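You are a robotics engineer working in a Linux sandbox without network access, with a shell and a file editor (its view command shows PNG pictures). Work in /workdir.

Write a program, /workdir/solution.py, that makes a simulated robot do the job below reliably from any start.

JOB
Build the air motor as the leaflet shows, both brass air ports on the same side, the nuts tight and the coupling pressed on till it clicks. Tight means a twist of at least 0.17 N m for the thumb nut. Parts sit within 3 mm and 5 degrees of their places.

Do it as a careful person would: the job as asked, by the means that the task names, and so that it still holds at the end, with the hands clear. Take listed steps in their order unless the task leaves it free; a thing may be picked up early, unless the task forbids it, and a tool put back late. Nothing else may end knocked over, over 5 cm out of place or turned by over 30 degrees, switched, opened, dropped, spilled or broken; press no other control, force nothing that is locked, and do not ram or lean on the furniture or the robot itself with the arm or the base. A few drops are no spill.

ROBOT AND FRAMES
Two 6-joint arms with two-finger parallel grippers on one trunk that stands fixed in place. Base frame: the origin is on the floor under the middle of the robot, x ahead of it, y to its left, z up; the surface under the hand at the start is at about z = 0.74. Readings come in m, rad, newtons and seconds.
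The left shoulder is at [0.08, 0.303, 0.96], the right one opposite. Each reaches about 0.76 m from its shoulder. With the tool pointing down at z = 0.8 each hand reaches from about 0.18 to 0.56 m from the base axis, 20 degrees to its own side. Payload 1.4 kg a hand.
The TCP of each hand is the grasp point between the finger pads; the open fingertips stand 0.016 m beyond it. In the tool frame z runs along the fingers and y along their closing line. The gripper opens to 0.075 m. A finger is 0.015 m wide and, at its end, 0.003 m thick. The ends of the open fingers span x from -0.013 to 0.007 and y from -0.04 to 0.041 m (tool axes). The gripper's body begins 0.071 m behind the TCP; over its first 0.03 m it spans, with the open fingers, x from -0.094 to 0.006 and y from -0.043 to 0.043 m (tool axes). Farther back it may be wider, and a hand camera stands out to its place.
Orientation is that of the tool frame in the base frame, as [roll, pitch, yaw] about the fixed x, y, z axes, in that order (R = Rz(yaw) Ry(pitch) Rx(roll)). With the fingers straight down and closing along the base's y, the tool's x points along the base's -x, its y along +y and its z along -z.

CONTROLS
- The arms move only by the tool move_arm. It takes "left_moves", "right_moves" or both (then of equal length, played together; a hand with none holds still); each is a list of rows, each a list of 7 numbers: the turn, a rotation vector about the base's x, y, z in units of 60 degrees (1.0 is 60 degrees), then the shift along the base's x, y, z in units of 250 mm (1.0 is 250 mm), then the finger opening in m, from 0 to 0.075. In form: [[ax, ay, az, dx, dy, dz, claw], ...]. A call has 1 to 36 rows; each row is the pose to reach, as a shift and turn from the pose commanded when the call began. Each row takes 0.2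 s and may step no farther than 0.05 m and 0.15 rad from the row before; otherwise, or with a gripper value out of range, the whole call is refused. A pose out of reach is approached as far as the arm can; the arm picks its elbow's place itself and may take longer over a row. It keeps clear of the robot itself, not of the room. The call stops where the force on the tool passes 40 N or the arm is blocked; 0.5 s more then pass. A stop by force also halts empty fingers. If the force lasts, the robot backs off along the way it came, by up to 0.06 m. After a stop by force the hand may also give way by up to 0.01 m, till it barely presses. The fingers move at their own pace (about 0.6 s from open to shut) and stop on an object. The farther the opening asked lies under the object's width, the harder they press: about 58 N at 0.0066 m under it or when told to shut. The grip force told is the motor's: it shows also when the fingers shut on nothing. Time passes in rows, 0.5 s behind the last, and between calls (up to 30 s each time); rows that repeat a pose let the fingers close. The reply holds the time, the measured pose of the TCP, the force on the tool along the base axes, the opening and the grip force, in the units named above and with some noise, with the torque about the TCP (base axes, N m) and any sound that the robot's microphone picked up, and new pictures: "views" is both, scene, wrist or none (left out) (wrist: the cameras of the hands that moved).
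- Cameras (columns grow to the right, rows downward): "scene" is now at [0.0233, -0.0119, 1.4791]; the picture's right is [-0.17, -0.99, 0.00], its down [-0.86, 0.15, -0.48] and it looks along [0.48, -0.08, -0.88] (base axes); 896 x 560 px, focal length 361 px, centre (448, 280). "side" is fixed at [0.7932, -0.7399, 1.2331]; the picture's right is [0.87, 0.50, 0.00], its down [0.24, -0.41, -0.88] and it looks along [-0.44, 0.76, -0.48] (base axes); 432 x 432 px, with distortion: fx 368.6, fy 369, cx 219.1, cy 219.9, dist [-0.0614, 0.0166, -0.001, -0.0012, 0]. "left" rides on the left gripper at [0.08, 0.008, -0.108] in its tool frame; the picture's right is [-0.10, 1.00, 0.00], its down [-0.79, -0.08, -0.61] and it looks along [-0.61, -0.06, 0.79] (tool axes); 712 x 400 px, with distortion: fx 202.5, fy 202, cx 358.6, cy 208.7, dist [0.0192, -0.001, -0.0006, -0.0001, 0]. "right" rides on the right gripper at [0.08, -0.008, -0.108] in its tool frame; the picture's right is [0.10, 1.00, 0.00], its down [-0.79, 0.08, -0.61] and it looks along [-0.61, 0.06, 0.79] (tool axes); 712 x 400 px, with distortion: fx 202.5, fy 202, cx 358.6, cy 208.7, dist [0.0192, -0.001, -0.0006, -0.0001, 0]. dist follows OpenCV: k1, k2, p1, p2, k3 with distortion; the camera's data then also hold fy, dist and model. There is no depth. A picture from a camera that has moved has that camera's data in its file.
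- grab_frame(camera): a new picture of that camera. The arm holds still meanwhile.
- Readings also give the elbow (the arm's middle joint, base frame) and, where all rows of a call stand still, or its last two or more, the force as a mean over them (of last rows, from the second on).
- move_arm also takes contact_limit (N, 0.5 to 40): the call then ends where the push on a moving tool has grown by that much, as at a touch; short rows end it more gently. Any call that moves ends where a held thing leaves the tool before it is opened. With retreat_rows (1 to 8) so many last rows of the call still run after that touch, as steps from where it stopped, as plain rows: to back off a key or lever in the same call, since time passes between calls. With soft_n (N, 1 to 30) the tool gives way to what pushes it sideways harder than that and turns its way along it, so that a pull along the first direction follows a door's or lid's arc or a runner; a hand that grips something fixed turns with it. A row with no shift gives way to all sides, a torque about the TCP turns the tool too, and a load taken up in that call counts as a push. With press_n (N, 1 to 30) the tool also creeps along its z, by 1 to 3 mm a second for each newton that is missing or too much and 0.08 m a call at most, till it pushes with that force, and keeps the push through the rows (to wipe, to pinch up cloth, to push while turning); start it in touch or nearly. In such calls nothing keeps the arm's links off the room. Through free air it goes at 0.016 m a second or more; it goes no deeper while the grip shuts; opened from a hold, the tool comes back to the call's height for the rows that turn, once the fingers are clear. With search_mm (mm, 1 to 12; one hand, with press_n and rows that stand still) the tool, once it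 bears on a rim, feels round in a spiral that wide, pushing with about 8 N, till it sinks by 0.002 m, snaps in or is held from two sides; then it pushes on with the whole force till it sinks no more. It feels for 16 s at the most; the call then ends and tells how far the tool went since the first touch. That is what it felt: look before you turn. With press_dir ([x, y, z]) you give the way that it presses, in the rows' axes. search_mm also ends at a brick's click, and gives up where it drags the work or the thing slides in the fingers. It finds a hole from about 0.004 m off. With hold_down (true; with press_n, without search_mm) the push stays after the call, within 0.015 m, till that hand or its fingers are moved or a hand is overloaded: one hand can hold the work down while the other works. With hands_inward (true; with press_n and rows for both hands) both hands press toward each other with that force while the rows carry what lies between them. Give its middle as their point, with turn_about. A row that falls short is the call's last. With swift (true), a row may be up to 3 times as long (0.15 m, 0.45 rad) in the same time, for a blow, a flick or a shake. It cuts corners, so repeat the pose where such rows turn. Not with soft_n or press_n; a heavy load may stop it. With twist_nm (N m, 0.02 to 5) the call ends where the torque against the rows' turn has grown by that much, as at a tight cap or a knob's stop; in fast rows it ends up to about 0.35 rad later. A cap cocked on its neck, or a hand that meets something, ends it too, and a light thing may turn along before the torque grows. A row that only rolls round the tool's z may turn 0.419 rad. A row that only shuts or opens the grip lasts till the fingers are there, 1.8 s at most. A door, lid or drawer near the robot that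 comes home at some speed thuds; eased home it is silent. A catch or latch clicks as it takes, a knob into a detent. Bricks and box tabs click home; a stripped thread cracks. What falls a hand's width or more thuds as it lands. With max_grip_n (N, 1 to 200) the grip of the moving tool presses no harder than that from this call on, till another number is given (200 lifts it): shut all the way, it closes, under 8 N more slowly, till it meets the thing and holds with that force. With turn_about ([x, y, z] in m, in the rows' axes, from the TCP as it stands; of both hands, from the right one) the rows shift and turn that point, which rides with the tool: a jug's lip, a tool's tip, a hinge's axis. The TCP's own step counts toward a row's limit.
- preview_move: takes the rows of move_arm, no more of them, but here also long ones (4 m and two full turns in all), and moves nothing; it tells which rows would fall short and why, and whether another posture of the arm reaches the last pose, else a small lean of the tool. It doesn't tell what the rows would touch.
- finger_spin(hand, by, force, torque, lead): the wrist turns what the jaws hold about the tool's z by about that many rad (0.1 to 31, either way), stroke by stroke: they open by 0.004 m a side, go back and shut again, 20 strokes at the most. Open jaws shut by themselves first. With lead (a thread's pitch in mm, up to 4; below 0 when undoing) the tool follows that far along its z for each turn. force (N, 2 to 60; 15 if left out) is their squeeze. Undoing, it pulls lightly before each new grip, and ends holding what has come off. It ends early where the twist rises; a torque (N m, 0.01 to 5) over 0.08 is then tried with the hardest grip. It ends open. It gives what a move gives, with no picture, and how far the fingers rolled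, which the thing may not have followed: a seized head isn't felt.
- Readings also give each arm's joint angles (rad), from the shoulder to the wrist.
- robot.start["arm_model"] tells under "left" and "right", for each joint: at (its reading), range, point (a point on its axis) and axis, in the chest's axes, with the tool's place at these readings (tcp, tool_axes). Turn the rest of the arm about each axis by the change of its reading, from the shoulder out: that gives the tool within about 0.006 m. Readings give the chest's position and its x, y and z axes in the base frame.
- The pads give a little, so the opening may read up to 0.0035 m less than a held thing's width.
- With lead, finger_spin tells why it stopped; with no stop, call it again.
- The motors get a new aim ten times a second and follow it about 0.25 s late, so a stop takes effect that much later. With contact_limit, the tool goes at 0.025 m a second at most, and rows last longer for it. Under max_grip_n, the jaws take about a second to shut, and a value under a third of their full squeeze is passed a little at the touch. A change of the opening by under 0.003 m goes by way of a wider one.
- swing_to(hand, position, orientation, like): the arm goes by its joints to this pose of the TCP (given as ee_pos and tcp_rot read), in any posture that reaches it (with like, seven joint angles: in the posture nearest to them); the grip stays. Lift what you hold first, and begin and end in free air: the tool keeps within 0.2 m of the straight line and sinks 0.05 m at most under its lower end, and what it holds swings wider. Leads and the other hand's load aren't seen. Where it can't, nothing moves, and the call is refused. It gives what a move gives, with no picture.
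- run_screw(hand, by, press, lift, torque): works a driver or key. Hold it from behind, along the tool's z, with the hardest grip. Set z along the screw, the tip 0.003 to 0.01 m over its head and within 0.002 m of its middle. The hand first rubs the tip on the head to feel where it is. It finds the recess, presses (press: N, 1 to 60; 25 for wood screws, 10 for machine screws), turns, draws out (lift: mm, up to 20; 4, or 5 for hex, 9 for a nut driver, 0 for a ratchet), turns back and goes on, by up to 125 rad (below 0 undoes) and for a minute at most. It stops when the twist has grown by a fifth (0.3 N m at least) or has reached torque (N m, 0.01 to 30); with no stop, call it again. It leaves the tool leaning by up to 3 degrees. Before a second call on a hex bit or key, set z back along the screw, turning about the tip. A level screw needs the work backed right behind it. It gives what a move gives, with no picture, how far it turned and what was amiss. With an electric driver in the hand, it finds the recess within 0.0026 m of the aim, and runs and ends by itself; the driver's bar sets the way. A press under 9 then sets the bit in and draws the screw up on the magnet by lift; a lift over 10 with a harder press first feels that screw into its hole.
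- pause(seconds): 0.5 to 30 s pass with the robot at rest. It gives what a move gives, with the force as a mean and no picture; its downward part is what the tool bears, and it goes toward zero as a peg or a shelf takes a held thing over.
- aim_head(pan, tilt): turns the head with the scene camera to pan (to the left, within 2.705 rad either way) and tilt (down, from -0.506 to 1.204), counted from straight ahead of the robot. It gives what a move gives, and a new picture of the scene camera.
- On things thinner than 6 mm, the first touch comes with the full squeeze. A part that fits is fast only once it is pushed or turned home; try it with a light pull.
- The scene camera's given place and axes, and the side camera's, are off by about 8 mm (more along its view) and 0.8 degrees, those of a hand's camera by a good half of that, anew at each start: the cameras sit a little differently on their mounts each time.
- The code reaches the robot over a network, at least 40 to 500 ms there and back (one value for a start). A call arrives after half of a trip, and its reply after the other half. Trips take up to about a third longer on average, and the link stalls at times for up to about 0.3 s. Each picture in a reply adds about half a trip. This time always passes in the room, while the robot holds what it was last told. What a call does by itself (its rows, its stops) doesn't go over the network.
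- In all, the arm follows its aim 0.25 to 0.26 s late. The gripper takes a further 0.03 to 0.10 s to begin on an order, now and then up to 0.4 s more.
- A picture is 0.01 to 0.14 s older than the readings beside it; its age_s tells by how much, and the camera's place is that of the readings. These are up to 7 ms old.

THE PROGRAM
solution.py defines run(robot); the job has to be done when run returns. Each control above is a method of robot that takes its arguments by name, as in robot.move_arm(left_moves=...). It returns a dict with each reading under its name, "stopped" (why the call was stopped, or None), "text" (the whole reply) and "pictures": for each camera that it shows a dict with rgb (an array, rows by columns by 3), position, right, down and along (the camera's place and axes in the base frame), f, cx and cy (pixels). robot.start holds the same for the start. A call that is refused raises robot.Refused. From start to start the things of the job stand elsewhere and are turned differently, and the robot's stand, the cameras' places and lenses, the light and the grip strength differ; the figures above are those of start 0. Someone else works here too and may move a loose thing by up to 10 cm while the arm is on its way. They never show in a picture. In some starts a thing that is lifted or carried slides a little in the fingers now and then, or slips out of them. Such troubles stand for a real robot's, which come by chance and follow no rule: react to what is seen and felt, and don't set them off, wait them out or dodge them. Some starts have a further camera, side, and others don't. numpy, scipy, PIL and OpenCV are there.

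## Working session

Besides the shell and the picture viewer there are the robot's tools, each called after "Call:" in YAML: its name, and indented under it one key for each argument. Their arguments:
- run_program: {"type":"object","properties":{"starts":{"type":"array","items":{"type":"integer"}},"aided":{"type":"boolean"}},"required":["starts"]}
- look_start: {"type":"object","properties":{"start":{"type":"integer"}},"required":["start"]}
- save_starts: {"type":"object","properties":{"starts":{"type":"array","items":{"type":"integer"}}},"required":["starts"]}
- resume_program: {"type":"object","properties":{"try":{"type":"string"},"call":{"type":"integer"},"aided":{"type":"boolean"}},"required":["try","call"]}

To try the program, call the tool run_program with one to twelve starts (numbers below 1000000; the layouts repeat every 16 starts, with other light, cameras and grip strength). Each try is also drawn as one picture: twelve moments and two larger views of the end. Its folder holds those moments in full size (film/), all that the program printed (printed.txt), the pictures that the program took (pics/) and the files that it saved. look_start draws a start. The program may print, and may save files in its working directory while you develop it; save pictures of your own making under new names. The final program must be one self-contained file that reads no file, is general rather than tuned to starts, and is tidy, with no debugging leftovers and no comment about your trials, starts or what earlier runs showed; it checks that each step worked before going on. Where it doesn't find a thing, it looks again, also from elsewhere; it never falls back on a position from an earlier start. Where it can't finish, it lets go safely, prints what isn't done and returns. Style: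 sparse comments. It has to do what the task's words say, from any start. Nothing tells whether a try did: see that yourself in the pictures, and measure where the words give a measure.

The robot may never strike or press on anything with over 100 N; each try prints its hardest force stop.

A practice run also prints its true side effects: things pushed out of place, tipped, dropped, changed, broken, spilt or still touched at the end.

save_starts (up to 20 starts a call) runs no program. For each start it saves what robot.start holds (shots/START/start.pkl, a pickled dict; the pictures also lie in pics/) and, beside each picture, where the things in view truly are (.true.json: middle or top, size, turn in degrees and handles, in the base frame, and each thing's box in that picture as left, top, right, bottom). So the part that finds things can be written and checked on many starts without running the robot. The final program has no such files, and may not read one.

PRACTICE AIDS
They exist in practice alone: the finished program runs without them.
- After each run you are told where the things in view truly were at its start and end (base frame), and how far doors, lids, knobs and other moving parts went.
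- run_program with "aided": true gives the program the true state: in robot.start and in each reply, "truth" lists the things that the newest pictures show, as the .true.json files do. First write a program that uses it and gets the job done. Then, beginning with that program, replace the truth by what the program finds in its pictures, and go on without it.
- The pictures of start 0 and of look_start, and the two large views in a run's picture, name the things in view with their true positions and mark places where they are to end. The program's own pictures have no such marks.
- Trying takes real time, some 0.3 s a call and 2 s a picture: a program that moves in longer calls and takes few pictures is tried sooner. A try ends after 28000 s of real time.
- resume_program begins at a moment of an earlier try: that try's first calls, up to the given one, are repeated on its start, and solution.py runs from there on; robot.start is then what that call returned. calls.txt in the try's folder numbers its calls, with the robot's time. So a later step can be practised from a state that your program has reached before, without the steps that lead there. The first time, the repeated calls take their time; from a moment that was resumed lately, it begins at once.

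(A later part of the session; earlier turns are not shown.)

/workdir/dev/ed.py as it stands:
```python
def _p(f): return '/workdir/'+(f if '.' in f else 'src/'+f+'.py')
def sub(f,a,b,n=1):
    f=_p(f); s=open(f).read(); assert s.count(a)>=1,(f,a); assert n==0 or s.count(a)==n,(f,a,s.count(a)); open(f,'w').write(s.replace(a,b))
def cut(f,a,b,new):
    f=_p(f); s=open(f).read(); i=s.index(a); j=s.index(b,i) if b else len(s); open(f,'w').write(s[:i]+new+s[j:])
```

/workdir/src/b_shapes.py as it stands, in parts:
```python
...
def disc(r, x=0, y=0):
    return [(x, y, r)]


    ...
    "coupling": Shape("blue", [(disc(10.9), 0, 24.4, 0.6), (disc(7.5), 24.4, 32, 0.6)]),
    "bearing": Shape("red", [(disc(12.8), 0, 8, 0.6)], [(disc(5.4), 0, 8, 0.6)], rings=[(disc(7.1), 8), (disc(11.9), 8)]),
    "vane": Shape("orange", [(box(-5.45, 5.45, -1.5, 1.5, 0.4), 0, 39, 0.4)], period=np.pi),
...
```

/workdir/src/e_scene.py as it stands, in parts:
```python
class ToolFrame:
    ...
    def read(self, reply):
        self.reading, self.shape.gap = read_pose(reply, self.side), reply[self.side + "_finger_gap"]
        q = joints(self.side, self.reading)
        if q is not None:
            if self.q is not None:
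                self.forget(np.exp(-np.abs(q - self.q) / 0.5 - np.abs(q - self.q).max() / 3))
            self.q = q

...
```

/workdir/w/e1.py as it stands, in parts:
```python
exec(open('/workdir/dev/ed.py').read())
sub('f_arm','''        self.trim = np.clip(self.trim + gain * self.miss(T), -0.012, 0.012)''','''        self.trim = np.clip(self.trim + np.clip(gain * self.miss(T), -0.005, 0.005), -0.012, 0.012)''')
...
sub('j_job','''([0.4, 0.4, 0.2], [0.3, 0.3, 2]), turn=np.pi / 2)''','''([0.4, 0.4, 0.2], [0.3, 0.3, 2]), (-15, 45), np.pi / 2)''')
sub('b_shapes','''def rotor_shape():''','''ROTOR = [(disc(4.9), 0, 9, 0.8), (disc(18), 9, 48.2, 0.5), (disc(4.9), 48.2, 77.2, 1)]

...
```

```bash
cd /workdir && cat src/i_hands.py
```

```text
# ---------------------------------------------------------------- taking and leaving things

class Hands(Bench):
    def come_to(self, plan, alone=True):
        """Brings the open fingers round a thing."""
        arm, thing, grip, planned = plan.arm, plan.thing, plan.grip, plan.thing.pose()
        self.sought = whole = self.base if thing in self.built else thing
        if alone:
            arm.other.park()

        def goal(height=0.0):
            return arm.above(thing.pose() @ plan.hold, height)

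        def check(most):
            found = arm.look(thing, *self.landmarks(thing), watch=whole)
            d = twist(planned, thing.pose())
            if not (thing in found or thing is whole and len(set(found) & set(self.landmarks(thing))) > 1) \
                    or norm(d[:3]) > most or norm(d[3:]) > 12 * DEG:
                raise Trouble("the %s is not where it was" % thing.name)

        top = apply(thing.pose(), thing.shape.corners)[:, 2].max()
        arm.travel(arm.raised(goal(), max(top + 0.02, arm.outline(goal())[:, 2].min() + 0.045))[-1], grip.wide)
        check(0.02)
        if self.face_port(thing):
            raise Trouble("the port of the %s is on the other side" % thing.name)
        if norm(twist(planned, thing.pose())[:3]) > 0.005 and \
                strain(arm, goal(), [grip.wide], self.scene.cloud(planned[:3, 3], 0.3, whole), 0.02, 0.001) == np.inf:
            raise Trouble("the %s is not where it was" % thing.name)
        planned = thing.pose()
        arm.follow([*arm.raised(goal(0.02), arm.outline(arm.pose())[:, 2].min() - 0.01)[::-1], goal(0.02)])
        for again in range(3):
            if again:
                arm.line(goal(0.02))
            arm.sink(goal(0.012), 0.8)
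            check(0.01)
            arm.sink(goal(0.004), 0.7)
            if arm.sink(goal(), 0.3)[2] < -0.0015:
                arm.sink(shifted(goal(), 0.5 * arm.miss(goal())))
            arm.relax()
            check(0.01)
            miss = arm.miss(goal())
            note("  at grip", mm(miss))
            if abs(miss[2]) < 0.0013 + 0.0005 * again and norm(miss[:2]) < 0.0025 + 0.0005 * again:
                break
        if norm(miss) > 0.007:
            raise Trouble("the fingers do not get round the %s" % thing.name)

    def landmarks(self, thing):
        """The parts of the motor that can be seen, if the thing is on it or on its way there."""
        if thing not in self.built and not isinstance(thing.parent, ToolFrame):
            return []
        return [t for t in self.built[::-1] if t is not thing and t.name not in ("vane", "bearing")]

    @staticmethod
    def close_on(arm, thing, grip):
        arm.grip, arm.grip_gap = grip, arm.fingers(0)[arm.side + "_finger_gap"]
        note("  closed", thing.name, arm.grip_gap)
        if not max(grip.width - 0.005, 0.0008) < arm.grip_gap < grip.width + 0.003:
            raise Trouble("the fingers missed the %s" % thing.name)

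    def pick(self, plan):
        arm, thing, grip = plan.arm, plan.thing, plan.grip
        note("PICK", thing.name, arm.side, "%.2f" % plan.cost, show(thing.pose() @ plan.hold), show(plan.target @ plan.hold))
        if arm.held is thing:
            return
        self.come_to(plan)
        self.close_on(arm, thing, grip)
        arm.held, arm.load = thing, sum(WEIGHTS[t.name] for t in self.scene.things if t.rides_on(thing))
        thing.attach(arm.tool)
        thing.loosen(spread([0.4, 2, 0.3], [2, 0.7, 2]), arm.pose())
        arm.tool.forget(0.7)
        point = [grip.x, 0, grip.tip + 0.004]
        self.filter.constrain(arm.tool, thing, lambda T: [apply(T, point)[1], T[1, 2]], [0.2 * MM, 0.4 * DEG])
        if thing.name == "vane":
            self.filter.constrain(arm.tool, thing, lambda T: T[1, 0], 0.3 * DEG)
        self.lift(arm)
        self.see_held(arm)

    @staticmethod
    def see_held(arm, *marks, watch=None):
        found = arm.look(arm.held, *marks, watch=watch)
        if arm.held not in found:
            raise Trouble("the %s sits askew in the fingers" % arm.held.name)
        return found

    def lift(self, arm, height=0.025):
        """Straight up, and clear of the motor if the load is on it."""
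        level = arm.outline(arm.pose())[:, 2].min() + height
        if arm.held and self.built and arm.held is not self.base \
                and norm(arm.held.pose()[:2, 3] - self.base.pose()[:2, 3]) < 0.05:
            level = max(level, self.motor_top() + 0.012)
        arm.follow(arm.raised(arm.pose(), level), step=0.015)

    def motor_top(self):
        return max(apply(t.pose(), t.shape.corners)[:, 2].max() for t in self.built)

    @staticmethod
    def release(arm, opening):
        arm.load = 0.0
        arm.relax()
        arm.let_go()
        arm.fingers(opening)
        arm.tool.forget(0.7)

    def set_down(self, plan):
        arm, thing = plan.arm, plan.thing

        def goal(height):
            return shifted(plan.target, UP * height) @ inv(thing.rel)

        arm.travel(goal(0.025))
        arm.look(thing)
        arm.line(goal(0.016))
        arm.sink(goal(0.008), 0.8)
        arm.look(thing)
        arm.sink(goal(0.001))
        arm.sink(goal(-0.001), push=arm.load, step=0.005)
        note("  set down", mm(arm.miss(goal(0))), state(arm))
        self.release(arm, plan.grip.wide)
        self.sought = thing
        thing.loosen(spread([1, 1, 3], [3, 3, 1.5]), pose(None, thing.pose()[:3, 3]))
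        self.settle(thing)
        self.lift(arm, 0.03)
        if isinstance(plan.grip, Pinch):
            self.examine(thing)
        elif thing not in arm.look(thing, watch=thing):
            raise Trouble("the %s did not stay where it was put" % thing.name)

    def move(self, plan):
        self.pick(plan)
        self.set_down(plan)

    def free_spots(self, thing, side):
        """Places on the bench, away from the motor, that the hand on that side reaches; the best first."""
        P = self.scene.cloud(np.array([0.3, 0, TABLE]), 0.7, thing)[::3, :2]
        spots = np.array(block(np.arange(0.28, 0.47, 0.02), side * np.arange(0.1, 0.47, 0.02), [TABLE]))
        spots = spots[self.top[tuple(np.round((spots[:, :2] - GRID[0, 0]) / CELL).astype(int).T)] > 0]
        # The coupling is still about when a hand holds the motor from the side.
        way = [1, thing.name != "coupling"]
        room = np.array([min(norm(P - s[:2]).min(), norm((s[:2] - self.site[:2, 3]) * way) - 0.06) for s in spots])
        score, best = np.minimum(room - thing.shape.radius, 0.07) - 0.15 * norm(spots[:, :2] - [0.36, 0.2 * side]), []
        for i in np.argsort(-score):
            if room[i] > thing.shape.radius + 0.01 and all(norm(spots[i] - s) > 0.05 for s in best):
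                best.append(spots[i])
        return best

    def aside(self, thing, rests, grips=None, then=None, spots=3):
        """A plan to leave a thing in one of its rests on a free spot; if possible so that `then` finds a way on from there."""
        side, best = np.sign(thing.pose()[1, 3]) or 1, None
        for spot in self.free_spots(thing, side)[:spots] + self.free_spots(thing, -side)[:spots // 3]:
            targets = [shifted(T, spot) for T in rests]
            first = plan_carry(self.scene, self.arms, thing, targets, 0.025, grips=grips)
            best = best or first
            if first and (not then or then(first.target)):
                return first
            targets = [T for T in targets if first and len(targets) > 1 and then(T)]
            plan = targets and plan_carry(self.scene, self.arms, thing, targets, 0.025, grips=grips)
            if plan:
                return plan
        return best

    def stand_up(self, thing):
        """A plan that sets a fallen part upright, or else lays it down where that can be done."""
        kind, down = thing.name, way_down(thing)
        steep = Pinch(*PINCHES[kind], (46, 52, 57, 62, -42, -36, -30))
        flat = Pinch(*PINCHES[kind], (90, 110, 70, 130, -90, -70, -110, -50))
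        sides = [resting(kind, down if down[1] else (1, 0, 0), a) for a in AROUND[::2]]

        def then(here):
            spot = [*apply(here, thing.shape.middle)[:2], TABLE]
            plan = plan_carry(self.scene, self.arms, thing, spun([pose(None, spot)]), 0.025, grips=[steep], here=here)
            return plan and plan.cost < 3.5

        # A nut on its head may be taken from any side, and the cylinder may stand on either end.
        for R in [rz(np.pi / 3)] * 6 if down[2] > 0 else [ry(np.pi)] * 2 if kind == "cylinder" else [np.eye(3)]:
            thing.turn(R, thing.shape.middle)
            plan = self.aside(thing, sides, [SHANK], then) if down[2] > 0 \
                else self.aside(thing, spun([np.eye(4)]), [steep], spots=9)
            if plan:
                return plan
        return self.aside(thing, sides, [flat], then, 6)

    def set_aside(self, thing, then=None):
        """Moves a thing to a better place. If it is hemmed in, a neighbour goes instead."""
        near = [t for t in self.scene.things if t.name in ("cylinder", "plate", "nut", "coupling") and t not in (thing, *self.built)
                and norm(t.pose()[:2, 3] - thing.pose()[:2, 3]) < t.shape.span + thing.shape.span + 0.03]
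        for mover in (thing, *near):
            if lying(mover.pose()) and mover.name in FALLS:
                plan = self.stand_up(mover)
            else:
                rests, way = spun([np.eye(4)], AROUND[::2] if mover.shape.period else [0]), then if mover is thing else None
                plan = self.aside(mover, rests, None, way) or mover.name in ENDS and self.aside(mover, rests, ENDS[mover.name], way)
            if plan:
                return self.move(plan)
        raise Trouble("no hand can take the %s" % thing.name)

    def fetch(self, thing, targets, rise, tilts=(-15, 60), headings=AROUND, grips=None):
        """Takes a thing so that it can be put on one of the targets, moving it to a better place first if need be."""
        def way(here=None):
            return plan_carry(self.scene, self.arms, thing, targets(), rise, tilts, grips, headings, here=here)

        for _ in range(5):
            for arm in self.arms:
                if arm.held and arm.held.name != "vane" and (arm.held is not thing or isinstance(arm.grip, Pinch) or not way()):
                    self.put_away(arm)
            plan = None if thing.parent is self.world and lying(thing.pose()) else way()
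            if plan:
                self.pick(plan)
                return plan
            if thing.name == "vane":
                break
            note("RELAY")
            self.set_aside(thing, way)
        raise Trouble("no hand can bring the %s to its place" % thing.name)

    def put_away(self, arm):
        """Leaves what a hand holds on a free spot."""
        thing, rests = arm.held, spun([np.eye(4)], AROUND if arm.held.shape.period else [0])
        self.lift(arm)
        plan = self.aside(thing, rests, spots=12)
        if not plan and isinstance(arm.grip, Pinch):
            down = min(FALLS[thing.name], key=lambda d: abs(d[2]) - d @ thing.rel[2, :3])
            plan = self.aside(thing, [resting(thing.name, down, a) for a in AROUND], spots=12)
        if not plan:
            raise Trouble("there is no place to leave the %s" % thing.name)
        self.set_down(plan)

    def clear_hands(self, keep=()):
        """Lets go of everything but the kinds of things to keep, and parks the arms."""
        for arm in sorted(self.arms, key=lambda a: -a.pose()[2, 3]):
            low = arm.outline(arm.pose())[:, 2].min()
            if arm.held and arm.held.name not in keep:
                self.put_away(arm)
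            elif low < 0.85:
                arm.relax()
                if not arm.held:
                    arm.fingers(max(arm.opening, min(0.075, arm.tool.shape.gap + 0.012)))
                self.lift(arm, 0.855 - low)
            arm.park()
```

```bash
cd /workdir && sed -n 1,250p src/j_job.py
```

```text
# ---------------------------------------------------------------- the job

class Seat:
    """Where a kind of part belongs on another. Heights are over that place, in mm: the part first meets something at
    `entry`, is lowered by `stages`, and may be left under `enough`. It ends with the given play (mm, degrees)."""

    def __init__(self, kind, on, place, entry, stages, enough, play, tilts=(-15, 30), turn=0.0, headings=AROUND, grips=None):
        self.kind, self.on, self.rel, self.play = kind, on, pose(rz(turn), np.array(place) * MM), spread(*play)
        self.entry, self.stages, self.enough = entry * MM, np.array(stages) * MM, enough * MM
        self.tilts, self.headings, self.grips, self.rise = tilts, headings, grips, self.entry - self.stages[-1] + 0.02
        self.thing = self.arm = self.hold = self.turn = None

    def pose(self):
        return self.on.pose() @ self.rel

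    def targets(self):
        turns = np.arange(0, 2 * np.pi - 0.01, SHAPES[self.kind].period or 2 * np.pi)
        return spun([shifted(self.pose(), UP * self.stages[-1])], turns)

    def over(self, height, offset=(0, 0), turn=0.0):
        """The tool's pose that holds the part at a height. The rotor keeps to the middle of the bore till it is low."""
        T = self.pose() @ self.turn @ pose(rz(turn), [*offset, height]) @ inv(self.thing.rel)
        return shifted(T, self.on.pose()[:3, 1] * 0.002 * ramp(height, 0.01, 0.013) * (self.kind == "rotor"))

    def height(self):
        return (inv(self.pose()) @ self.thing.pose())[2, 3]

    def filled(self):
        """Whether the part has got there and is out of the fingers."""
        return bool(self.thing) and self.thing is not self.arm.held \
            and norm((inv(self.pose()) @ self.thing.pose())[:2, 3]) < 0.006


PITCH, LEAD_IN, TIGHT = 1 * MM, 6 * MM, 0.44
ROLL_STIFFNESS = 7.0
TRIES = 6


class Job(Hands):
    # ------------------------------------------------------------ lowering a part into its seat

    def loose(self, kind):
        return min((t for t in self.scene.all(kind) if t not in self.built),
                   key=lambda t: (t.parent is self.world, t is not self.sought, norm(t.pose()[:2, 3] - [0.3, 0])))

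    def see_both(self, arm):
        marks = self.landmarks(arm.held)
        if not set(self.see_held(arm, *marks, watch=self.base)) & set(marks):
            self.sought = self.base
            raise Trouble("the motor is not where it was")

    def carry_to(self, seat):
        seat.thing = None
        plan = self.fetch(self.loose(seat.kind), seat.targets, seat.rise, seat.tilts, seat.headings, seat.grips)
        seat.thing, seat.arm, seat.hold = plan.thing, plan.arm, plan.target @ plan.hold
        seat.turn = pose(rz(heading(inv(seat.pose()) @ plan.target)))
        T = seat.over(seat.entry + 0.02)
        plan.arm.other.park()
        plan.arm.travel([T, *plan.arm.raised(T, self.motor_top() + 0.012)][-1])
        self.see_both(plan.arm)

    def line_up(self, seat):
        """Brings the part to rest just over the opening."""
        arm = seat.arm
        for _ in range(3):
            arm.line(seat.over(seat.entry + 0.016))
            arm.trim = -STICK * UP
            arm.sink(seat.over(seat.entry + 0.009), 0.8)
            arm.sink(seat.over(seat.entry + 0.005), 0.6)
            self.see_both(arm)
            if norm(arm.miss(seat.over(seat.entry + 0.005))) < 0.003:
                break
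        arm.sink(seat.over(seat.entry + 0.003), 0.5)
        arm.sink(seat.over(seat.entry + 0.0015), 0.5)
        note("  lined up", mm(arm.miss(seat.over(seat.entry + 0.0015))), state(arm))

    def wiggle(self, arm, at, radius, turn, push):
        """Pushes down while circling and twisting about the pose at(offset, turn), which frees a part from a chamfer."""
        angles = np.arange(19) * np.pi / 3
        radii = radius * np.minimum(angles / (2 * np.pi), 1) * np.minimum((angles[-1] - angles) / 3, 1)
        poses = [at(r * rz(a)[:2, 0], turn * np.sin(a * 2 / 3)) for a, r in zip(angles, radii)]
        self.base.loosen(spread([0.7, 0.7, 0], [0, 0, 1]))
        arm.follow([shifted(T, arm.trim * [1, 1, 0]) for T in poses], push=push)

    def lower(self, seat, height):
        """Lets the part down to a height. Says whether it got there."""
        arm, near = seat.arm, height + min(0.002, 0.4 * (seat.enough - seat.stages[-1]))
        arm.sink(seat.over(height), step=0.003)
        note("  lower", seat.kind, mm(height), mm((inv(seat.pose()) @ seat.thing.pose())[:3, 3]), state(arm))
        for radius, goal in ((0.002, near), (0.004, max(near, seat.enough))):
            if seat.height() > goal:
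                self.wiggle(arm, lambda *way: seat.over(height, *way), radius, (1.5 if seat.thing.shape.period else 6) * DEG, 2)
                note("  wiggle", mm(radius), mm((inv(seat.pose()) @ seat.thing.pose())[:3, 3]), state(arm))
        return seat.height() < height + 0.002

    def insert(self, seat):
        """Fetches a part and lowers it as far as it goes. It stays in the fingers."""
        self.carry_to(seat)
        for _ in range(3):
            self.line_up(seat)
            for height in seat.stages:
                if not self.lower(seat, height):
                    break
            if seat.height() < seat.enough:
                return
            seat.thing.loosen(spread([0.4, 0, 0.4], [0, 1.5, 0]), seat.arm.pose())
        raise Trouble("the %s does not go in" % seat.kind)

    def leave(self, seat):
        self.release(seat.arm, seat.arm.grip.narrow)
        self.lift(seat.arm, 0.03)

    def assume(self, seat, height=0.0):
        """Takes it that the part is at a height over its seat."""
        seat.thing.reset(seat.on, seat.rel @ pose(None, UP * height), seat.play)
        if seat.thing not in self.built:
            self.built.append(seat.thing)

    def inspect(self, arm, seat, height=0.0):
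        """How far the part stands over that height, as a hand's camera sees it; infinite if it is not there."""
        thing, cocks = seat.thing, seat.kind == "bearing"
        if not arm or norm(arm.pose()[:3, 3] - seat.pose()[:3, 3]) > 0.16:
            arm = self.peek(seat.pose()[:3, 3], 0 if arm else 40 * DEG)
        self.assume(seat, height)
        self.base.loosen(spread([0.7, 0.7, 0], [0, 0, 0.7]))
        thing.loosen(spread([0.2, 0.2, 4], [6, 6, 0] if cocks else [1.5, 1.5, 0]))
        found = arm.look(thing, *self.landmarks(thing), watch=self.base)
        rel = inv(seat.pose()) @ thing.pose()
        note("INSPECT", thing.name, thing in found, show(rel))
        return rel[2, 3] - height + cocks * thing.shape.radius * np.sin(lean(rel)) if thing in found else np.inf

    def confirm(self, seat, most, height=0.0):
        """Makes sure that a part that was left is down in its seat. If not, it counts as loose again."""
        if self.inspect(seat.arm, seat, height) > most and self.inspect(None, seat, height) > most:
            self.sought, seat.thing = seat.thing, None
            self.built.remove(self.sought)
            self.sought.attach(self.world)
            raise Trouble("the %s is not in its seat" % seat.kind)
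        self.assume(seat, height)

    def press(self, seat, axes, top, opening, force, radius=0.0):
        """Pushes with the fingertips toward the height top over a seat. Says whether they got there."""
        arm = seat.arm

        def goal(height, offset=(0, 0)):
            return pose(axes, apply(seat.pose(), [*offset, top + height]) - 0.016 * axes[:, 2])

        self.assume(seat)
        if norm(arm.miss(goal(0.022))[:2]) > 0.02:
            arm.other.park()
            arm.travel(arm.raised(goal(0), self.motor_top() + 0.025)[-1], opening)
        arm.line(goal(0.022), opening)
        arm.look(*self.landmarks(seat.thing), watch=self.base)
        arm.trim = -STICK * UP
        arm.sink(goal(0.014), 0.8)
        with suppress(Stopped):
            arm.sink(goal(0), step=0.004)
            arm.sink(goal(0), push=force, step=0.008)
            if radius:
                self.wiggle(arm, lambda offset, _: goal(0, offset), radius, 0, force)
        down = arm.miss(goal(0))[2] > -0.0025
        note("  press", mm(arm.miss(goal(0))), state(arm))
        arm.relax()
        self.lift(arm, 0.03)
        return down

    # ------------------------------------------------------------ the steps

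    def choose_site(self):
        """The motor is built where both hands reach it, its ports facing away, so that each can work at one stud."""
        def cost(spot):
            return 8 * norm(spot[:2] - [0.34, 0]) + sum(1 + 9 * ("rack" in t.name) for t in self.in_the_way(spot))

        self.site = pose(rz(np.pi / 2), min(np.array(block((0.32, 0.34, 0.36), np.linspace(-0.04, 0.04, 5), [TABLE])), key=cost))

    def in_the_way(self, spot):
        return [t for t in self.scene.things if not t.rides_on(self.base)
                and norm(apply(t.pose(), t.shape.skin)[:, :2] - spot[:2]).min() < 0.05 + 0.5 * t.shape.height]

    def place_base(self, play=1.0):
        d, tall = twist(self.site, self.base.pose()), any(t.name == "nut" for t in self.built)
        if norm(d[:3]) > 0.03 * play or norm(d[3:]) > 20 * DEG * play:
            for spot in np.linspace(self.site[:3, 3], self.base.pose()[:3, 3], 4 if tall else 1):
                for thing in self.in_the_way(spot):
                    if "rack" not in thing.name:
                        self.set_aside(thing)
            if tall:
                self.slide_motor()
            else:
                self.set_down(self.fetch(self.base, lambda: [self.site], 0.025))
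        if not self.built and self.face_port(self.base):
            raise Trouble("the port of the base is on the other side")
        self.built = self.built or [self.base]

    def slide_motor(self):
        """With nuts on it the motor is too tall to be lifted by its base, so it is slid back, or else left where it is."""
        base, start = self.base, self.base.pose()
        plan = plan_carry(self.scene, self.arms, base, [self.site], 0.025, (-15, 64), [FLANKS])
        if not plan:
            return
        arm = plan.arm
        note("SLIDE", arm.side, show(start), show(start @ plan.hold))
        self.come_to(plan)
        self.close_on(arm, base, FLANKS)
        hold = inv(base.pose()) @ arm.pose()
        try:
            arm.follow([blend(start, self.site, t) @ hold for t in np.linspace(0, 1, 12)[1:]], step=0.01)
        finally:
            T = arm.pose() @ inv(hold)
            base.rel = pose(rz(heading(T)), [*T[:2, 3], TABLE])
            base.loosen(spread([3, 3, 0], [0, 0, 4]))
        arm.relax()
        arm.fingers(FLANKS.wide)
        self.lift(arm)
        arm.look(*self.landmarks(base), watch=base)
        self.clear_hands()

    def fit_part(self, seat):
        if not seat.filled():
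            self.insert(seat)
            with suppress(Stopped):
                seat.arm.sink(seat.over(0), push=seat.arm.load + 3)
            note("  home", mm(seat.height()), state(seat.arm))
            self.leave(seat)
        self.confirm(seat, 0.003)

    def fit_bearing(self, seat):
        if not seat.filled():
            self.insert(seat)
            self.leave(seat)
        for force, radius in ((6, 0), (14, 0.0015), (20, 0.0025)):
            down = self.press(seat, tool_axes(heading(seat.hold) + np.pi), 0.008, 0.016, force, radius)
            seat.arm.fingers(0.04)
            if down and self.inspect(seat.arm, seat) < 0.0035:
                return self.assume(seat)
        self.confirm(seat, 0.003)

    @staticmethod
    def turn_for(rotor, slot):
        """The turn of the rotor that brings a slot to the wide side of the bore."""
        return wrap((slot + 1) * np.pi / 2 - heading(rotor.rel))

    def turn_rotor(self, rotor, slot, offset=0.0):
        by = self.turn_for(rotor, slot) + offset
        if abs(by) < 8 * DEG:
            return
        plan = plan_carry(self.scene, self.arms, rotor, [rotor.pose() @ pose(rz(by))], 0.02, (0, 0), [SHAFT], sweep=by)
        if not plan:
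            raise Trouble("no hand can turn the rotor")
        arm = plan.arm
```

```bash
cd /workdir && sed -n 251,480p src/j_job.py; cat src/k_run.py
```

```text
        note("TURN", by / DEG, arm.side)
        self.come_to(plan)
        self.close_on(arm, rotor, SHAFT)
        hold, start = inv(rotor.pose()) @ arm.pose(), arm.pose()
        try:
            arm.follow([rotor.pose() @ pose(rz(a)) @ hold for a in np.linspace(0, by, 2 + int(abs(by) / 0.13))[1:]])
        finally:
            rotor.turn(rz(heading(arm.pose()) - heading(start)))
            rotor.loosen(spread([0.2, 0.2, 0.1], [0.3, 0.3, 3]))
            self.base.loosen(spread([0.5, 0.5, 0], [0, 0, 0.7]))
        arm.relax()
        arm.fingers(SHAFT.wide)
        self.lift(arm)
        arm.look(rotor, *self.landmarks(rotor), watch=self.base)
        note("  rotor", show(rotor.rel))

    def fit_vane(self, seat, slot):
        rotor = seat.on

        def cost(offset):
            total, by = 2 * offset ** 2, self.turn_for(rotor, slot) + offset
            for a in (by - 5 * DEG, by + 5 * DEG):
                targets = [rotor.pose() @ pose(rz(a)) @ inv(rotor.pose()) @ T for T in seat.targets()]
                plan = total < np.inf and plan_carry(self.scene, self.arms, self.loose("vane"), targets, seat.rise, seat.tilts)
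                total += plan.cost / 2 if plan else np.inf
            return total + 0.3 * (abs(by) > 8 * DEG)

        if not seat.filled():
            self.turn_rotor(rotor, slot, min(np.array([0, 20, -20, 35, -35, 48, -48]) * DEG, key=cost))
            self.insert(seat)
            self.leave(seat)
        if self.inspect(seat.arm, seat) > 0.005:
            self.press(seat, seat.hold[:3, :3], 0.042, 0.001, 3)
            self.confirm(seat, 0.005)
        self.assume(seat)

    def start_nut(self, seat):
        if not seat.filled():
            self.insert(seat)
            seat.arm.sink(seat.over(LEAD_IN), push=2)
            self.leave(seat)
        self.confirm(seat, 0.003, LEAD_IN)

    def nut_on(self, seat):
        return seat.thing, self.left if seat.pose()[1, 3] > self.base.pose()[1, 3] else self.right

    @staticmethod
    def on_nut(nut, yaw):
        return pose(None, nut.pose()[:3, 3]) @ NUT.tool(yaw, 0)

    def roll(self, arm, nut, to, lead=0.0, **options):
        """Turns the hand round the nut's axis to a heading. Returns the reply and how far it went clockwise."""
        out = np.arctan2(*arm.outward(nut.pose())[1::-1])

        def now():
            return out + wrap(heading(arm.pose()) + np.pi - out)

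        start = now()
        steps = np.linspace(start, to, 2 + int(abs(to - start) / 0.135))[1:]
        reply = arm.follow([shifted(self.on_nut(nut, a), UP * lead * (a - start) / (2 * np.pi)) for a in steps], **options)
        return reply, start - now()

    def grip_nut(self, arm, nut, yaw):
        self.roll(arm, nut, yaw)
        self.base.loosen(spread([0.7, 0.7, 0], [0, 0, 2]))
        if nut not in arm.look(nut, *self.landmarks(nut), watch=self.base):
            raise Trouble("the nut is not to be seen")
        arm.line(self.on_nut(nut, yaw))
        self.close_on(arm, nut, NUT)

    @staticmethod
    def free_nut(arm):
        arm.relax()
        arm.fingers(NUT.wide)

    def stroke(self, arm, nut, first, last, twist_nm):
        """One turn of the nut by the fingers. Says whether the twist rose."""
        self.grip_nut(arm, nut, first)
        reply, turned = self.roll(arm, nut, last, PITCH, push=5, twist_nm=twist_nm)
        nut.rel = shifted(nut.rel, -UP * PITCH * turned / (2 * np.pi))
        nut.loosen(spread([0, 0, 0.1], 0))
        note("  stroke", round(turned / DEG), "height", mm(nut.rel[2, 3] - 0.07), state(arm))
        self.free_nut(arm)
        return bool(reply["stopped"])

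    def reach_nut(self, arm, nut, yaw, alone):
        self.come_to(Plan(0, arm, nut, NUT, inv(nut.pose()) @ self.on_nut(nut, yaw), None), alone)

    def run_nut_down(self, seat):
        """Spins a nut till it is about a turn from the plate."""
        nut, arm = self.nut_on(seat)
        out = np.arctan2(*arm.outward(nut.pose())[1::-1])

        def span():
            ends = []
            for sign in (1, -1):
                ways = out + sign * np.arange(0, 125, 5) * DEG
                ends.append(ways[max(0, np.argmin([arm.reach(self.on_nut(nut, a)) > 0.09 for a in ways] + [0]) - 1)])
            return ends

        self.reach_nut(arm, nut, out, True)
        for _ in range(30):
            first, last = span()
            spare = (nut.rel[2, 3] - 0.07 - 0.6 * MM) / PITCH * 2 * np.pi
            if spare < 0.6 or self.stroke(arm, nut, first, max(last, first - spare), 0.28):
                return self.clear_hands()
        raise Trouble("the nut does not run down")

    def hold_motor(self, arm):
        def way():
            return plan_carry(self.scene, [arm], self.base, [self.base.pose()], 0.025, (59, 61), [FLANKS])

        if not way() and norm(self.loose("coupling").pose()[:2, 3] - self.base.pose()[:2, 3]) < 0.3:
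            self.set_aside(self.loose("coupling"))
        plan = way()
        if not plan:
            raise Trouble("no hand can hold the motor")
        note("HOLD", show(self.base.pose() @ plan.hold))
        self.come_to(plan)
        self.close_on(arm, self.base, FLANKS)
        arm.relax()
        self.base.loosen(spread([1.5, 1.5, 0], [0, 0, 2]))
        arm.look(*self.landmarks(self.base), watch=self.base)

    def tighten(self, seat):
        """One hand holds the motor by its flanks while the other turns the nut home."""
        nut, arm = self.nut_on(seat)
        self.hold_motor(arm.other)
        middle = wrap(heading(arm.other.pose()) + np.pi / 2, np.pi) + np.sign(SHOULDER[arm.side][1]) * 33 * DEG
        first, last = middle + 29 * DEG, middle - 29 * DEG
        self.reach_nut(arm, nut, first, False)
        for _ in range(30):
            if self.stroke(arm, nut, first, last, 0.28) and self.pull_tight(arm, nut, first, last):
                break
        else:
            raise Trouble("the nut does not get tight")
        seated = self.inspect(arm, seat) < 0.0025
        self.clear_hands()
        if not seated:
            raise Trouble("the nut jams above the plate")

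    def pull_tight(self, arm, nut, first, last):
        """Winds up the soft wrist by the angle that the wanted twist takes, till the nut follows no more."""
        self.grip_nut(arm, nut, first)
        twists, angle = [], TIGHT / ROLL_STIFFNESS + 0.9 * DEG
        while len(twists) < 30 and wrap(heading(arm.pose()) + np.pi - last) > 0:
            reply = arm.follow([self.on_nut(nut, heading(arm.pose()) + np.pi - angle)], hold=4)
            twists.append(reply[arm.side + "_torque"][2])
            note("  tight %.1f %.2f" % (heading(arm.pose()) / DEG, twists[-1]), "holder", reply[arm.other.side + "_torque"][2], "lag %.2f" % (rotvec(arm.command[:3, :3] @ arm.tool.reading[:3, :3].T)[2] / DEG))
            if len(twists) > 2 and (np.mean(twists[-2:]) > TIGHT or max(twists[-3:]) < 0.55 * TIGHT):
                break
        self.free_nut(arm)
        return np.mean(twists[-2:]) > 0.9 * TIGHT

    def fit_coupling(self, seat):
        self.insert(seat)
        arm, clicked = seat.arm, False
        for push in np.arange(4, 32, 3):
            with suppress(Stopped):
                arm.sink(seat.over(max(0, seat.height() - 0.002)), push=push, step=0.01)
            note("  push", push, mm(seat.height()), state(arm))
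            if clicked:
                break
            clicked = "snap" in arm.reply["text"] or "click" in arm.reply["text"]
        here = arm.pose()
        with suppress(Stopped):
            for share in (0.6, 0.3, 0):
                arm.follow([here], push=share * push, hold=0)
        if not clicked and seat.height() > 0.001:
            raise Trouble("the coupling did not click")
        self.release(arm, arm.grip.narrow)
        self.assume(seat)

    def steps(self):
        """The steps of the leaflet, each as its name, a method and the arguments."""
        base, rotor = self.base, self.scene.all("rotor")[0]
        yield "placing the base", self.place_base
        yield "the lower bearing", self.fit_bearing, Seat(
            "bearing", base, [0, 0, 8], 8, (3.5,), 6.6, ([0.15, 0.15, 0.1], 0.2), (-15, 38), 0, (0, np.pi), [Grip(5.3, 26)])
        yield "the cylinder", self.fit_part, Seat(
            "cylinder", base, [0, 0, 16], 66, (60, 48, 36, 24, 12, 4, 0), 5, ([0.4, 0.4, 0.1], [0.1, 0.1, 0.7]))
        yield "the rotor", self.fit_part, Seat(
            "rotor", base, [0, 0, 7.3], 39.5, (33, 22, 13, 10, 4, 0), 5, ([0.4, 0.4, 0.2], [0.3, 0.3, 2]), (-15, 45), np.pi / 2)
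        for slot in range(4):
            a = -slot * np.pi / 2
            yield "vane %d" % (slot + 1), self.fit_vane, Seat(
                "vane", rotor, rz(a) @ [15, 0, 8.7], 39.5, (33.5, 26, 20), 28, ([1.2, 0.2, 0.3], [0.5, 1.5, 2]), (30, 65), a), slot
        for slot in (4, 5):
            yield "turning the vanes in", self.turn_rotor, rotor, slot
        yield "the end plate", self.fit_part, Seat(
            "plate", base, [0, 0, 56], 28.5, (25, 20, 12, 4, 0), 5, ([0.5, 0.5, 0.1], [0.1, 0.1, 0.9]))
        yield "the upper bearing", self.fit_bearing, Seat(
            "bearing", base, [0, 0, 62], 22.5, (17, 9.5), 16, ([0.5, 0.5, 0.1], 0.2), (-15, 45))
        nuts = [Seat("nut", base, [x, 0, 70], 12, (6.5,), 9.5, ([0.15, 0.15, 0.3], 0.1), (-15, 45)) for x in STUDS]
        for name, step in (("starting", self.start_nut), ("running down", self.run_nut_down), ("tightening", self.tighten)):
            for number, seat in enumerate(nuts):
                yield "%s nut %d" % (name, number + 1), step, seat
        yield "the coupling", self.fit_coupling, Seat(
            "coupling", base, [0, 0, 72], 12.5, (8,), 10.5, ([0.5, 0.5, 0.3], 0.5), (0, 10))

    def prepare(self):
        for number in range(2):
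            with suppress(Trouble):
                self.survey(number)
                break
        else:
            self.survey(2)
        self.choose_site()

    def attempt(self, step, *arguments):
        """Does a step. After a failure the bench is looked over, and the step is tried in another way."""
        for number in range(TRIES):
            try:
                if number:
                    self.clear_hands(GRIPS if number % 2 else ["vane"])
                    self.take_stock()
                self.place_base(0.6 if number > 1 else 1.0)
                step(*arguments)
                break
            except Exception as trouble:
                note("TROUBLE", repr(trouble), "" if isinstance(trouble, Trouble) else traceback.format_exc())
                if number == TRIES - 1:
                    raise
                for arm in self.arms:
                    arm.failures.append(arm.pose())
        self.left.failures, self.right.failures, self.sought = [], [], None
def run(robot):
    job, todo = Job(robot), [("the whole motor",)]
    try:
        job.prepare()
        todo = list(job.steps())
        while todo:
            job.attempt(*todo[0][1:])
            todo.pop(0)
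    except Exception as trouble:
        print("Stopped, since %s. Not done: %s." % (trouble, ", ".join(step[0] for step in todo)))
    for last in (False, False, True):
        try:
            job.clear_hands()
            break
        except Exception as trouble:
            if last:
                print("The hands are not clear, since %s." % trouble)
    if not todo:
        print("The air motor is built.")
```

```bash
cd /workdir && python3 - <<'E'
exec(open('dev/ed.py').read())
sub('b_shapes','rings=[(disc(7.1), 8), (disc(11.9), 8)]','rings=[(disc(7.05), 8), (disc(11.1), 8)]')
E
cat dev/t_survey.py dev/par.sh; cat w/surveys.txt | tr '\n' ' '; echo; cat w/sv0.txt | cut -c1-220 | head -80
```

```text
# passive replay of recorded surveys: python3 dev/t_survey.py [-v] RUN ...
exec(open('/workdir/dev/fake.py').read().split("def upgrade")[0])
V='-v' in sys.argv; EV=[]; SH=[]; JUMP=[]; SUR=[]; NF=[]; CNT=[0,'']
def note(*w):
    EV.append(' '.join(map(str,w)))
    if V: print('   ',EV[-1][:230])
def rd(p): d=json.load(open(p+'.json')); d['rgb']=cv2.imread(p+'.png')[...,::-1].copy(); return d
_fit=Scene.fit
def spyfit(s,view,wanted=(),extra=3):
    if V: os.makedirs('/tmp/sv',exist_ok=True); CNT[0]+=1; save((s,view,wanted,extra),'/tmp/sv/%s_%02d.pkl'%(CNT[1],CNT[0])); pre=[Outline(view,t,s.things+s.tools) for t in s.things]
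    b4={t:inv(view.camera.pose())@t.pose() for t in wanted}; found=_fit(s,view,wanted,extra)
    if b4 and view.camera.parent in s.tools: t=wanted[0]; JUMP.append(norm(twist(b4[t],inv(view.camera.pose())@t.pose())[:3])*1e3)
    if view.camera.parent in s.tools: SUR.extend(m.surprise for m in found.values()); NF.append(len(found))
    if V: cv2.imwrite('/tmp/sv/%s_%02d.jpg'%(CNT[1],CNT[0]),np.vstack([draw(view,[(o,o.rel) for o in pre if len(o.P)]),draw(view,[(o,o.rel) for t in dict.fromkeys([*found,*wanted]) for o in [Outline(view,t,s.things+s.tools)] if len(o.P)])]))
    side=getattr(view.camera.parent,'side','head')[0]
    note('look',CNT[0],side,' '.join('%s%s %.2f/%.2f/%.0f'%(t.name[:4],'*'*(t in wanted),m.share,m.tint,m.surprise) for t,m in found.items()),'MISS' if set(wanted)-set(found) else '',*[t.name for t in wanted if t not in found],'|',*['%s %.0f'%(np.round((t.pose()[:3,3]-[0,0,TABLE])*1e3).astype(int),lean(t.pose())/DEG) for t in s.all('bearing')])
    if side=='h' and not hasattr(s,'hy'): s.hy={t.name:heading(t.pose()) for t in s.things}
    if side!='h': SH.extend((t.name,t in wanted,m.share) for t,m in found.items())
    return found
Scene.fit=spyfit
def one(run):
    CNT[:]=0,run; EV.clear(); JUMP.clear(); SUR.clear(); NF.clear(); n=run.split('start')[-1]; START=pickle.load(open('shots/%s/start.pkl'%n,'rb'))
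    TR=[t for c in('scene','side','left','right') for f in glob.glob('shots/%s/pics/000_%s.true.json'%(n,c)) for t in json.load(open(f))['things']]
    P=[p[:-4] for p in sorted(glob.glob('runs/'+run+'/pics/*.png'),key=lambda p:int(os.path.basename(p).split('_')[0])) if not os.path.basename(p).startswith('000')]
    k=next(i for i,p in enumerate(P) if not p.endswith('scene')); heads=P[:k]; P=P[k:]; k=next((i for i,p in enumerate(P) if p.endswith('scene')),14); P=P[:k]
    MOUNT={s:inv(read_pose(START,s))@told_pose(START['pictures'][s]) for s in SHOULDER}
    R=Spy(); R.start=START; R.r={k:v for k,v in START.items() if k.startswith(('left_','right_'))}
    job=Job(R); R.job=job; job.holding=False; hi=[0]
    def aim_head(**kw): hi[0]+=1; return {'pictures':{'scene':rd(heads[hi[0]-1 if hi[0]<=len(heads) else 0])}}
    R.aim_head=aim_head; used=set(); INFO={p:(p.split('_')[-1],told_pose(json.load(open(p+'.json')))) for p in P}
    def peek(point,turn=0.0):
        def cost(p):
            C=apply(inv(INFO[p][1]),point); return norm(C)+0.5*max(0,abs(C[0]/C[2])-0.15)+9*(C[2]<0)+0.1*(p in used)+0.002*P.index(p)
        p=min(P,key=cost)
        if p in used or cost(p)>0.36: note('NOPIC')
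        used.add(p); arm=job.left if INFO[p][0]=='left' else job.right; T=INFO[p][1]@inv(MOUNT[arm.side]); r=dict(R.r)
        r[arm.side+'_ee_pos']=T[:3,3]; r[arm.side+'_tcp_rot']=Rotation.from_matrix(T[:3,:3]).as_euler('xyz'); r[arm.side+'_finger_gap']=0.06; arm.tool.read(r); arm.tool.forget(0.5); park(arm.other)
        arm.view=lambda:View(rd(p),arm.camera); return arm
    job.peek=peek
    def park(a):
        r=dict(R.r); r[a.side+'_ee_pos']=a.home[:3,3]; r[a.side+'_tcp_rot']=Rotation.from_matrix(a.home[:3,:3]).as_euler('xyz'); a.tool.read(r)
    for a in job.arms: a.park=lambda a=a:park(a)
    note('TRUE',*sorted({str(np.round((np.array(x['centre'])-[0,0,TABLE+0.004])*1e3).astype(int)) for x in TR if x['name'].endswith('bearing')}))
    t0=time.time(); res='ok'
    try: job.survey(0)
    except Trouble as e: res='TROUBLE %s'%e
    E=[];Y={};HY={};Z=[]
    for t in job.scene.things:
        L=[x for x in TR if x['name'].split()[-1]==t.name and 'rack' not in t.name]
        if not L: continue
        c=apply(t.pose(),[0,-0.0015*(t.name in('base','cylinder')),t.shape.height/2]); x=min(L,key=lambda x:norm(c-x['centre']))
        if norm(c-x['centre'])>0.035: continue
        E.append((c-x['centre'],t.name))
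        if t.name in('base','cylinder','plate'):
            Y[t.name]=wrap(heading(t.pose())-x['yaw']*DEG,t.shape.period if t.name=='plate' else 2*np.pi)/DEG; HY[t.name]=wrap(job.scene.hy.get(t.name,x['yaw']*DEG)-x['yaw']*DEG,np.pi)/DEG
    D=np.array([e for e,_ in E]); D[:,:2]-=np.median(D[:,:2],0); i=norm(D).argmax()
    print('%-13s %s %2.0fs worst %s %.1f rms %.1f headyaw %s yaw %s'%(run,res,time.time()-t0,E[i][1][:4],norm(D[i])*1e3,np.sqrt((norm(D)**2).mean())*1e3,np.round(list(HY.values())).astype(int),np.round(list(Y.values())).astype(int)),
          'rack %.0f'%(heading(job.scene.all('bearing rack')[0].pose())/DEG%360),'n',NF[:2],'jump %.0f sur %.0f'%(max(JUMP),max(SUR)),'bz',[round(float(l.split()[3].strip('],'))-740) for l in EV if l.startswith('  bearing')],
          *['%s:%d'%(k,c) for k in('FOUND','MISS','NOPIC') for c in [sum(k in l for l in EV)] if c],flush=True)
for run in sys.argv[1:]:
    if run!='-v': one(run)
pickle.dump(SH,open('/tmp/sh_%d.pkl'%os.getpid(),'wb'))
#!/bin/bash
# par.sh script listfile out
export OMP_NUM_THREADS=1 OPENBLAS_NUM_THREADS=1
python3 $1 $(awk 'NR%2' $2) > $3.1 2>&1 & python3 $1 $(awk 'NR%2==0' $2) > $3.2 2>&1; wait; cat $3.1 $3.2 | sort > $3
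033_start16 033_start18 033_start19 033_start20 033_start21 033_start23 033_start26 033_start27 033_start30 033_start31 037_start32 037_start33 037_start34 037_start36 037_start38 037_start40 037_start41 037_start42 037_start43 037_start44 037_start45 037_start46 038_start49 038_start50 038_start51 038_start52 038_start53 038_start54 038_start55 038_start56 038_start57 038_start58 038_start59 038_start63 039_start53 039_start54 039_start56 039_start59 039_start64 039_start65 039_start66 039_start67 039_start71 039_start74 039_start76 039_start77 040_start208 040_start209 040_start210 040_start211 040_start212 040_start213 040_start214 040_start215 040_start216 040_start217 040_start218 040_start219 044_start212 
033_start16   ok 21s worst roto 2.9 rms 1.7 headyaw [0 0 0] yaw [0 0 1] bz [25, 25] MISS:2
033_start18   ok 21s worst cyli 1.4 rms 0.8 headyaw [ 1 -1  0] yaw [ 0 -1  0] bz [26, 26]
033_start19   ok 19s worst roto 2.4 rms 1.5 headyaw [0 0 0] yaw [0 0 0] bz [24, 22] MISS:1
033_start20   TROUBLE the bearing is not to be seen 17s worst bear 22.2 rms 6.4 headyaw [ 0  0 -1] yaw [0 0 0] bz [] MISS:4 NOPIC:1
033_start21   ok 22s worst cyli 3.5 rms 2.2 headyaw [ 0  0 -1] yaw [-1  0 -1] bz [26, 16] MISS:1
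033_start23   ok 19s worst coup 2.0 rms 1.0 headyaw [-1 -1 -1] yaw [0 0 0] bz [26, 17] MISS:1
033_start26   ok 20s worst nut 4.8 rms 2.5 headyaw [ 0 -1 -1] yaw [ 0 -1 -1] bz [26, 15]
033_start27   ok 25s worst bear 12.8 rms 4.0 headyaw [0 1 1] yaw [-1  0  0] bz [27, 18] FOUND:1 MISS:3
033_start30   ok 18s worst roto 1.0 rms 0.7 headyaw [ 0  0 -1] yaw [ 0  0 -1] bz [26, 26] MISS:1 NOPIC:1
033_start31   ok 17s worst bear 22.2 rms 6.2 headyaw [1 0 0] yaw [1 0 0] bz [25, 6] MISS:2
037_start32   ok 23s worst roto 3.3 rms 1.7 headyaw [-1  0  0] yaw [0 1 1] bz [26, 26] FOUND:1 MISS:2
037_start33   ok 21s worst bear 4.4 rms 2.4 headyaw [0 1 1] yaw [0 0 0] bz [28, 22] NOPIC:9
037_start34   ok 18s worst nut 1.9 rms 1.1 headyaw [0 0 1] yaw [0 0 0] bz [26, 26] MISS:1
037_start36   ok 22s worst coup 2.8 rms 1.6 headyaw [1 1 0] yaw [0 0 0] bz [25, 25] MISS:1 NOPIC:1
037_start38   ok 19s worst base 4.0 rms 2.2 headyaw [0 0 1] yaw [0 0 0] bz [26, 16] MISS:1
037_start40   ok 18s worst base 2.3 rms 1.2 headyaw [ 0 -1  0] yaw [0 0 0] bz [26, 26]
037_start41   TROUBLE the bearing is not to be seen 23s worst bear 3.6 rms 1.7 headyaw [ 0 -1  0] yaw [0 0 0] bz [26] MISS:3
037_start42   ok 20s worst nut 1.5 rms 0.8 headyaw [1 0 0] yaw [0 0 0] bz [26, 15]
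037_start43   ok 23s worst coup 2.5 rms 1.3 headyaw [-1 -1 -1] yaw [-1  0  0] bz [16, 16] MISS:1
037_start44   ok 22s worst roto 2.2 rms 1.6 headyaw [-1  0 -1] yaw [-1  0 -1] bz [25, 26] MISS:1
037_start45   TROUBLE the bearing is not to be seen 27s worst bear 4.6 rms 1.7 headyaw [0 0 0] yaw [0 0 0] bz [21] MISS:2
037_start46   ok 24s worst vane 3.4 rms 1.9 headyaw [1 0 0] yaw [0 0 0] bz [26, 26] MISS:1 NOPIC:1
038_start49   ok 24s worst plat 3.2 rms 1.5 headyaw [0 0 1] yaw [0 0 1] bz [26, 22]
038_start50   ok 24s worst vane 2.0 rms 1.2 headyaw [1 0 0] yaw [0 0 0] bz [25, 26]
038_start51   ok 23s worst plat 2.3 rms 1.5 headyaw [0 0 0] yaw [0 0 0] bz [27, 21]
038_start52   TROUBLE the cylinder is not to be seen 18s worst bear 7.8 rms 3.2 headyaw [ 0  0 -1] yaw [ 0  0 -1] bz [] MISS:2
038_start53   ok 24s worst bear 7.6 rms 2.2 headyaw [0 0 0] yaw [0 0 0] bz [11, 13] MISS:1
038_start54   ok 22s worst base 3.8 rms 2.3 headyaw [1 1 1] yaw [0 1 0] bz [25, 15] MISS:2
038_start55   ok 26s worst coup 2.0 rms 1.0 headyaw [0 0 0] yaw [0 0 0] bz [26, 15]
038_start56   ok 24s worst base 1.7 rms 0.9 headyaw [ 0 -1  0] yaw [ 0 -1  0] bz [25, 26] MISS:2
038_start57   ok 21s worst bear 2.3 rms 1.0 headyaw [1 1 1] yaw [1 1 1] bz [26, 15]
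038_start58   TROUBLE the plate is not to be seen 17s worst bear 20.2 rms 6.0 headyaw [ 0 -1  0] yaw [ 0 -1 -1] bz [] MISS:3 NOPIC:1
038_start59   ok 23s worst coup 3.4 rms 1.6 headyaw [0 0 0] yaw [-1  0  0] bz [14, 17] MISS:2
038_start63   ok 18s worst cyli 1.3 rms 0.9 headyaw [1 0 0] yaw [1 0 0] bz [25, 21]
039_start53   ok 19s worst bear 2.3 rms 1.3 headyaw [0 0 0] yaw [0 0 0] bz [26, 13]
039_start54   ok 20s worst base 3.6 rms 2.1 headyaw [1 1 1] yaw [0 1 0] bz [25, 16] MISS:2
039_start56   ok 22s worst base 2.2 rms 1.1 headyaw [0 0 0] yaw [0 0 1] bz [26, 26]
039_start59   ok 23s worst coup 2.0 rms 0.9 headyaw [0 0 0] yaw [0 0 0] bz [15, 16] MISS:2 NOPIC:1
039_start64   ok 20s worst roto 1.8 rms 1.0 headyaw [-1  0  0] yaw [0 0 0] bz [25, 26] MISS:1
039_start65   ok 21s worst plat 1.9 rms 1.0 headyaw [1 1 1] yaw [0 0 1] bz [27, 22]
039_start66   ok 22s worst cyli 3.1 rms 1.5 headyaw [ 0 -1  0] yaw [ 0 -1 -1] bz [26, 26]
039_start67   ok 24s worst roto 1.9 rms 1.2 headyaw [1 1 0] yaw [0 1 0] bz [26, 22]
039_start71   ok 25s worst coup 2.0 rms 1.1 headyaw [-1 -1  0] yaw [-1 -1  0] bz [25, 16] MISS:1 NOPIC:1
039_start74   ok 21s worst nut 4.5 rms 2.4 headyaw [-1 -1 -1] yaw [ 0 -1 -1] bz [26, 16]
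039_start76   ok 22s worst roto 1.7 rms 1.0 headyaw [0 1 0] yaw [0 0 0] bz [26, 25] MISS:1
039_start77   ok 26s worst roto 2.1 rms 1.3 headyaw [-1 -1 -1] yaw [0 0 0] bz [22, 16] MISS:2 NOPIC:1
040_start208  ok 18s worst roto 2.2 rms 1.2 headyaw [-1  0  0] yaw [0 0 0] bz [26, 25] MISS:1
040_start209  ok 21s worst bear 9.9 rms 3.3 headyaw [0 0 0] yaw [0 0 0] bz [25, 15]
040_start210  ok 20s worst cyli 1.6 rms 1.0 headyaw [ 0 -1  0] yaw [0 0 0] bz [26, 26] MISS:1
040_start211  ok 22s worst roto 5.5 rms 3.1 headyaw [-1 -1 -1] yaw [ 0  0 -1] bz [26, 22] MISS:1 NOPIC:1
040_start212  ok 24s worst coup 2.4 rms 1.5 headyaw [ 0 13  0] yaw [ 0 12  0] bz [26, 26] MISS:2 NOPIC:1
040_start213  ok 19s worst coup 1.5 rms 1.0 headyaw [0 0 0] yaw [0 0 0] bz [26, 16]
040_start214  ok 19s worst base 2.3 rms 1.5 headyaw [0 0 0] yaw [0 0 0] bz [26, 16] MISS:1
040_start215  ok 19s worst coup 3.4 rms 1.9 headyaw [-1  0  0] yaw [-1 -1  0] bz [26, 16] MISS:1
040_start216  ok 29s worst base 2.4 rms 1.5 headyaw [ 0 -1  0] yaw [ 0 -1  0] bz [24, 25] MISS:2 NOPIC:1
040_start217  ok 21s worst bear 1.8 rms 0.8 headyaw [1 1 1] yaw [1 1 1] bz [26, 14]
040_start218  ok 28s worst cyli 2.0 rms 1.2 headyaw [1 1 1] yaw [1 0 0] bz [26, 14]
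040_start219  ok 44s worst bear 6.5 rms 2.2 headyaw [0 0 1] yaw [-1  0  0] bz [16, 11] FOUND:1 MISS:4 NOPIC:3
044_start212  ok 20s worst coup 1.7 rms 0.9 headyaw [0 0 0] yaw [0 0 0] bz [25, 26] MISS:1 NOPIC:1
```

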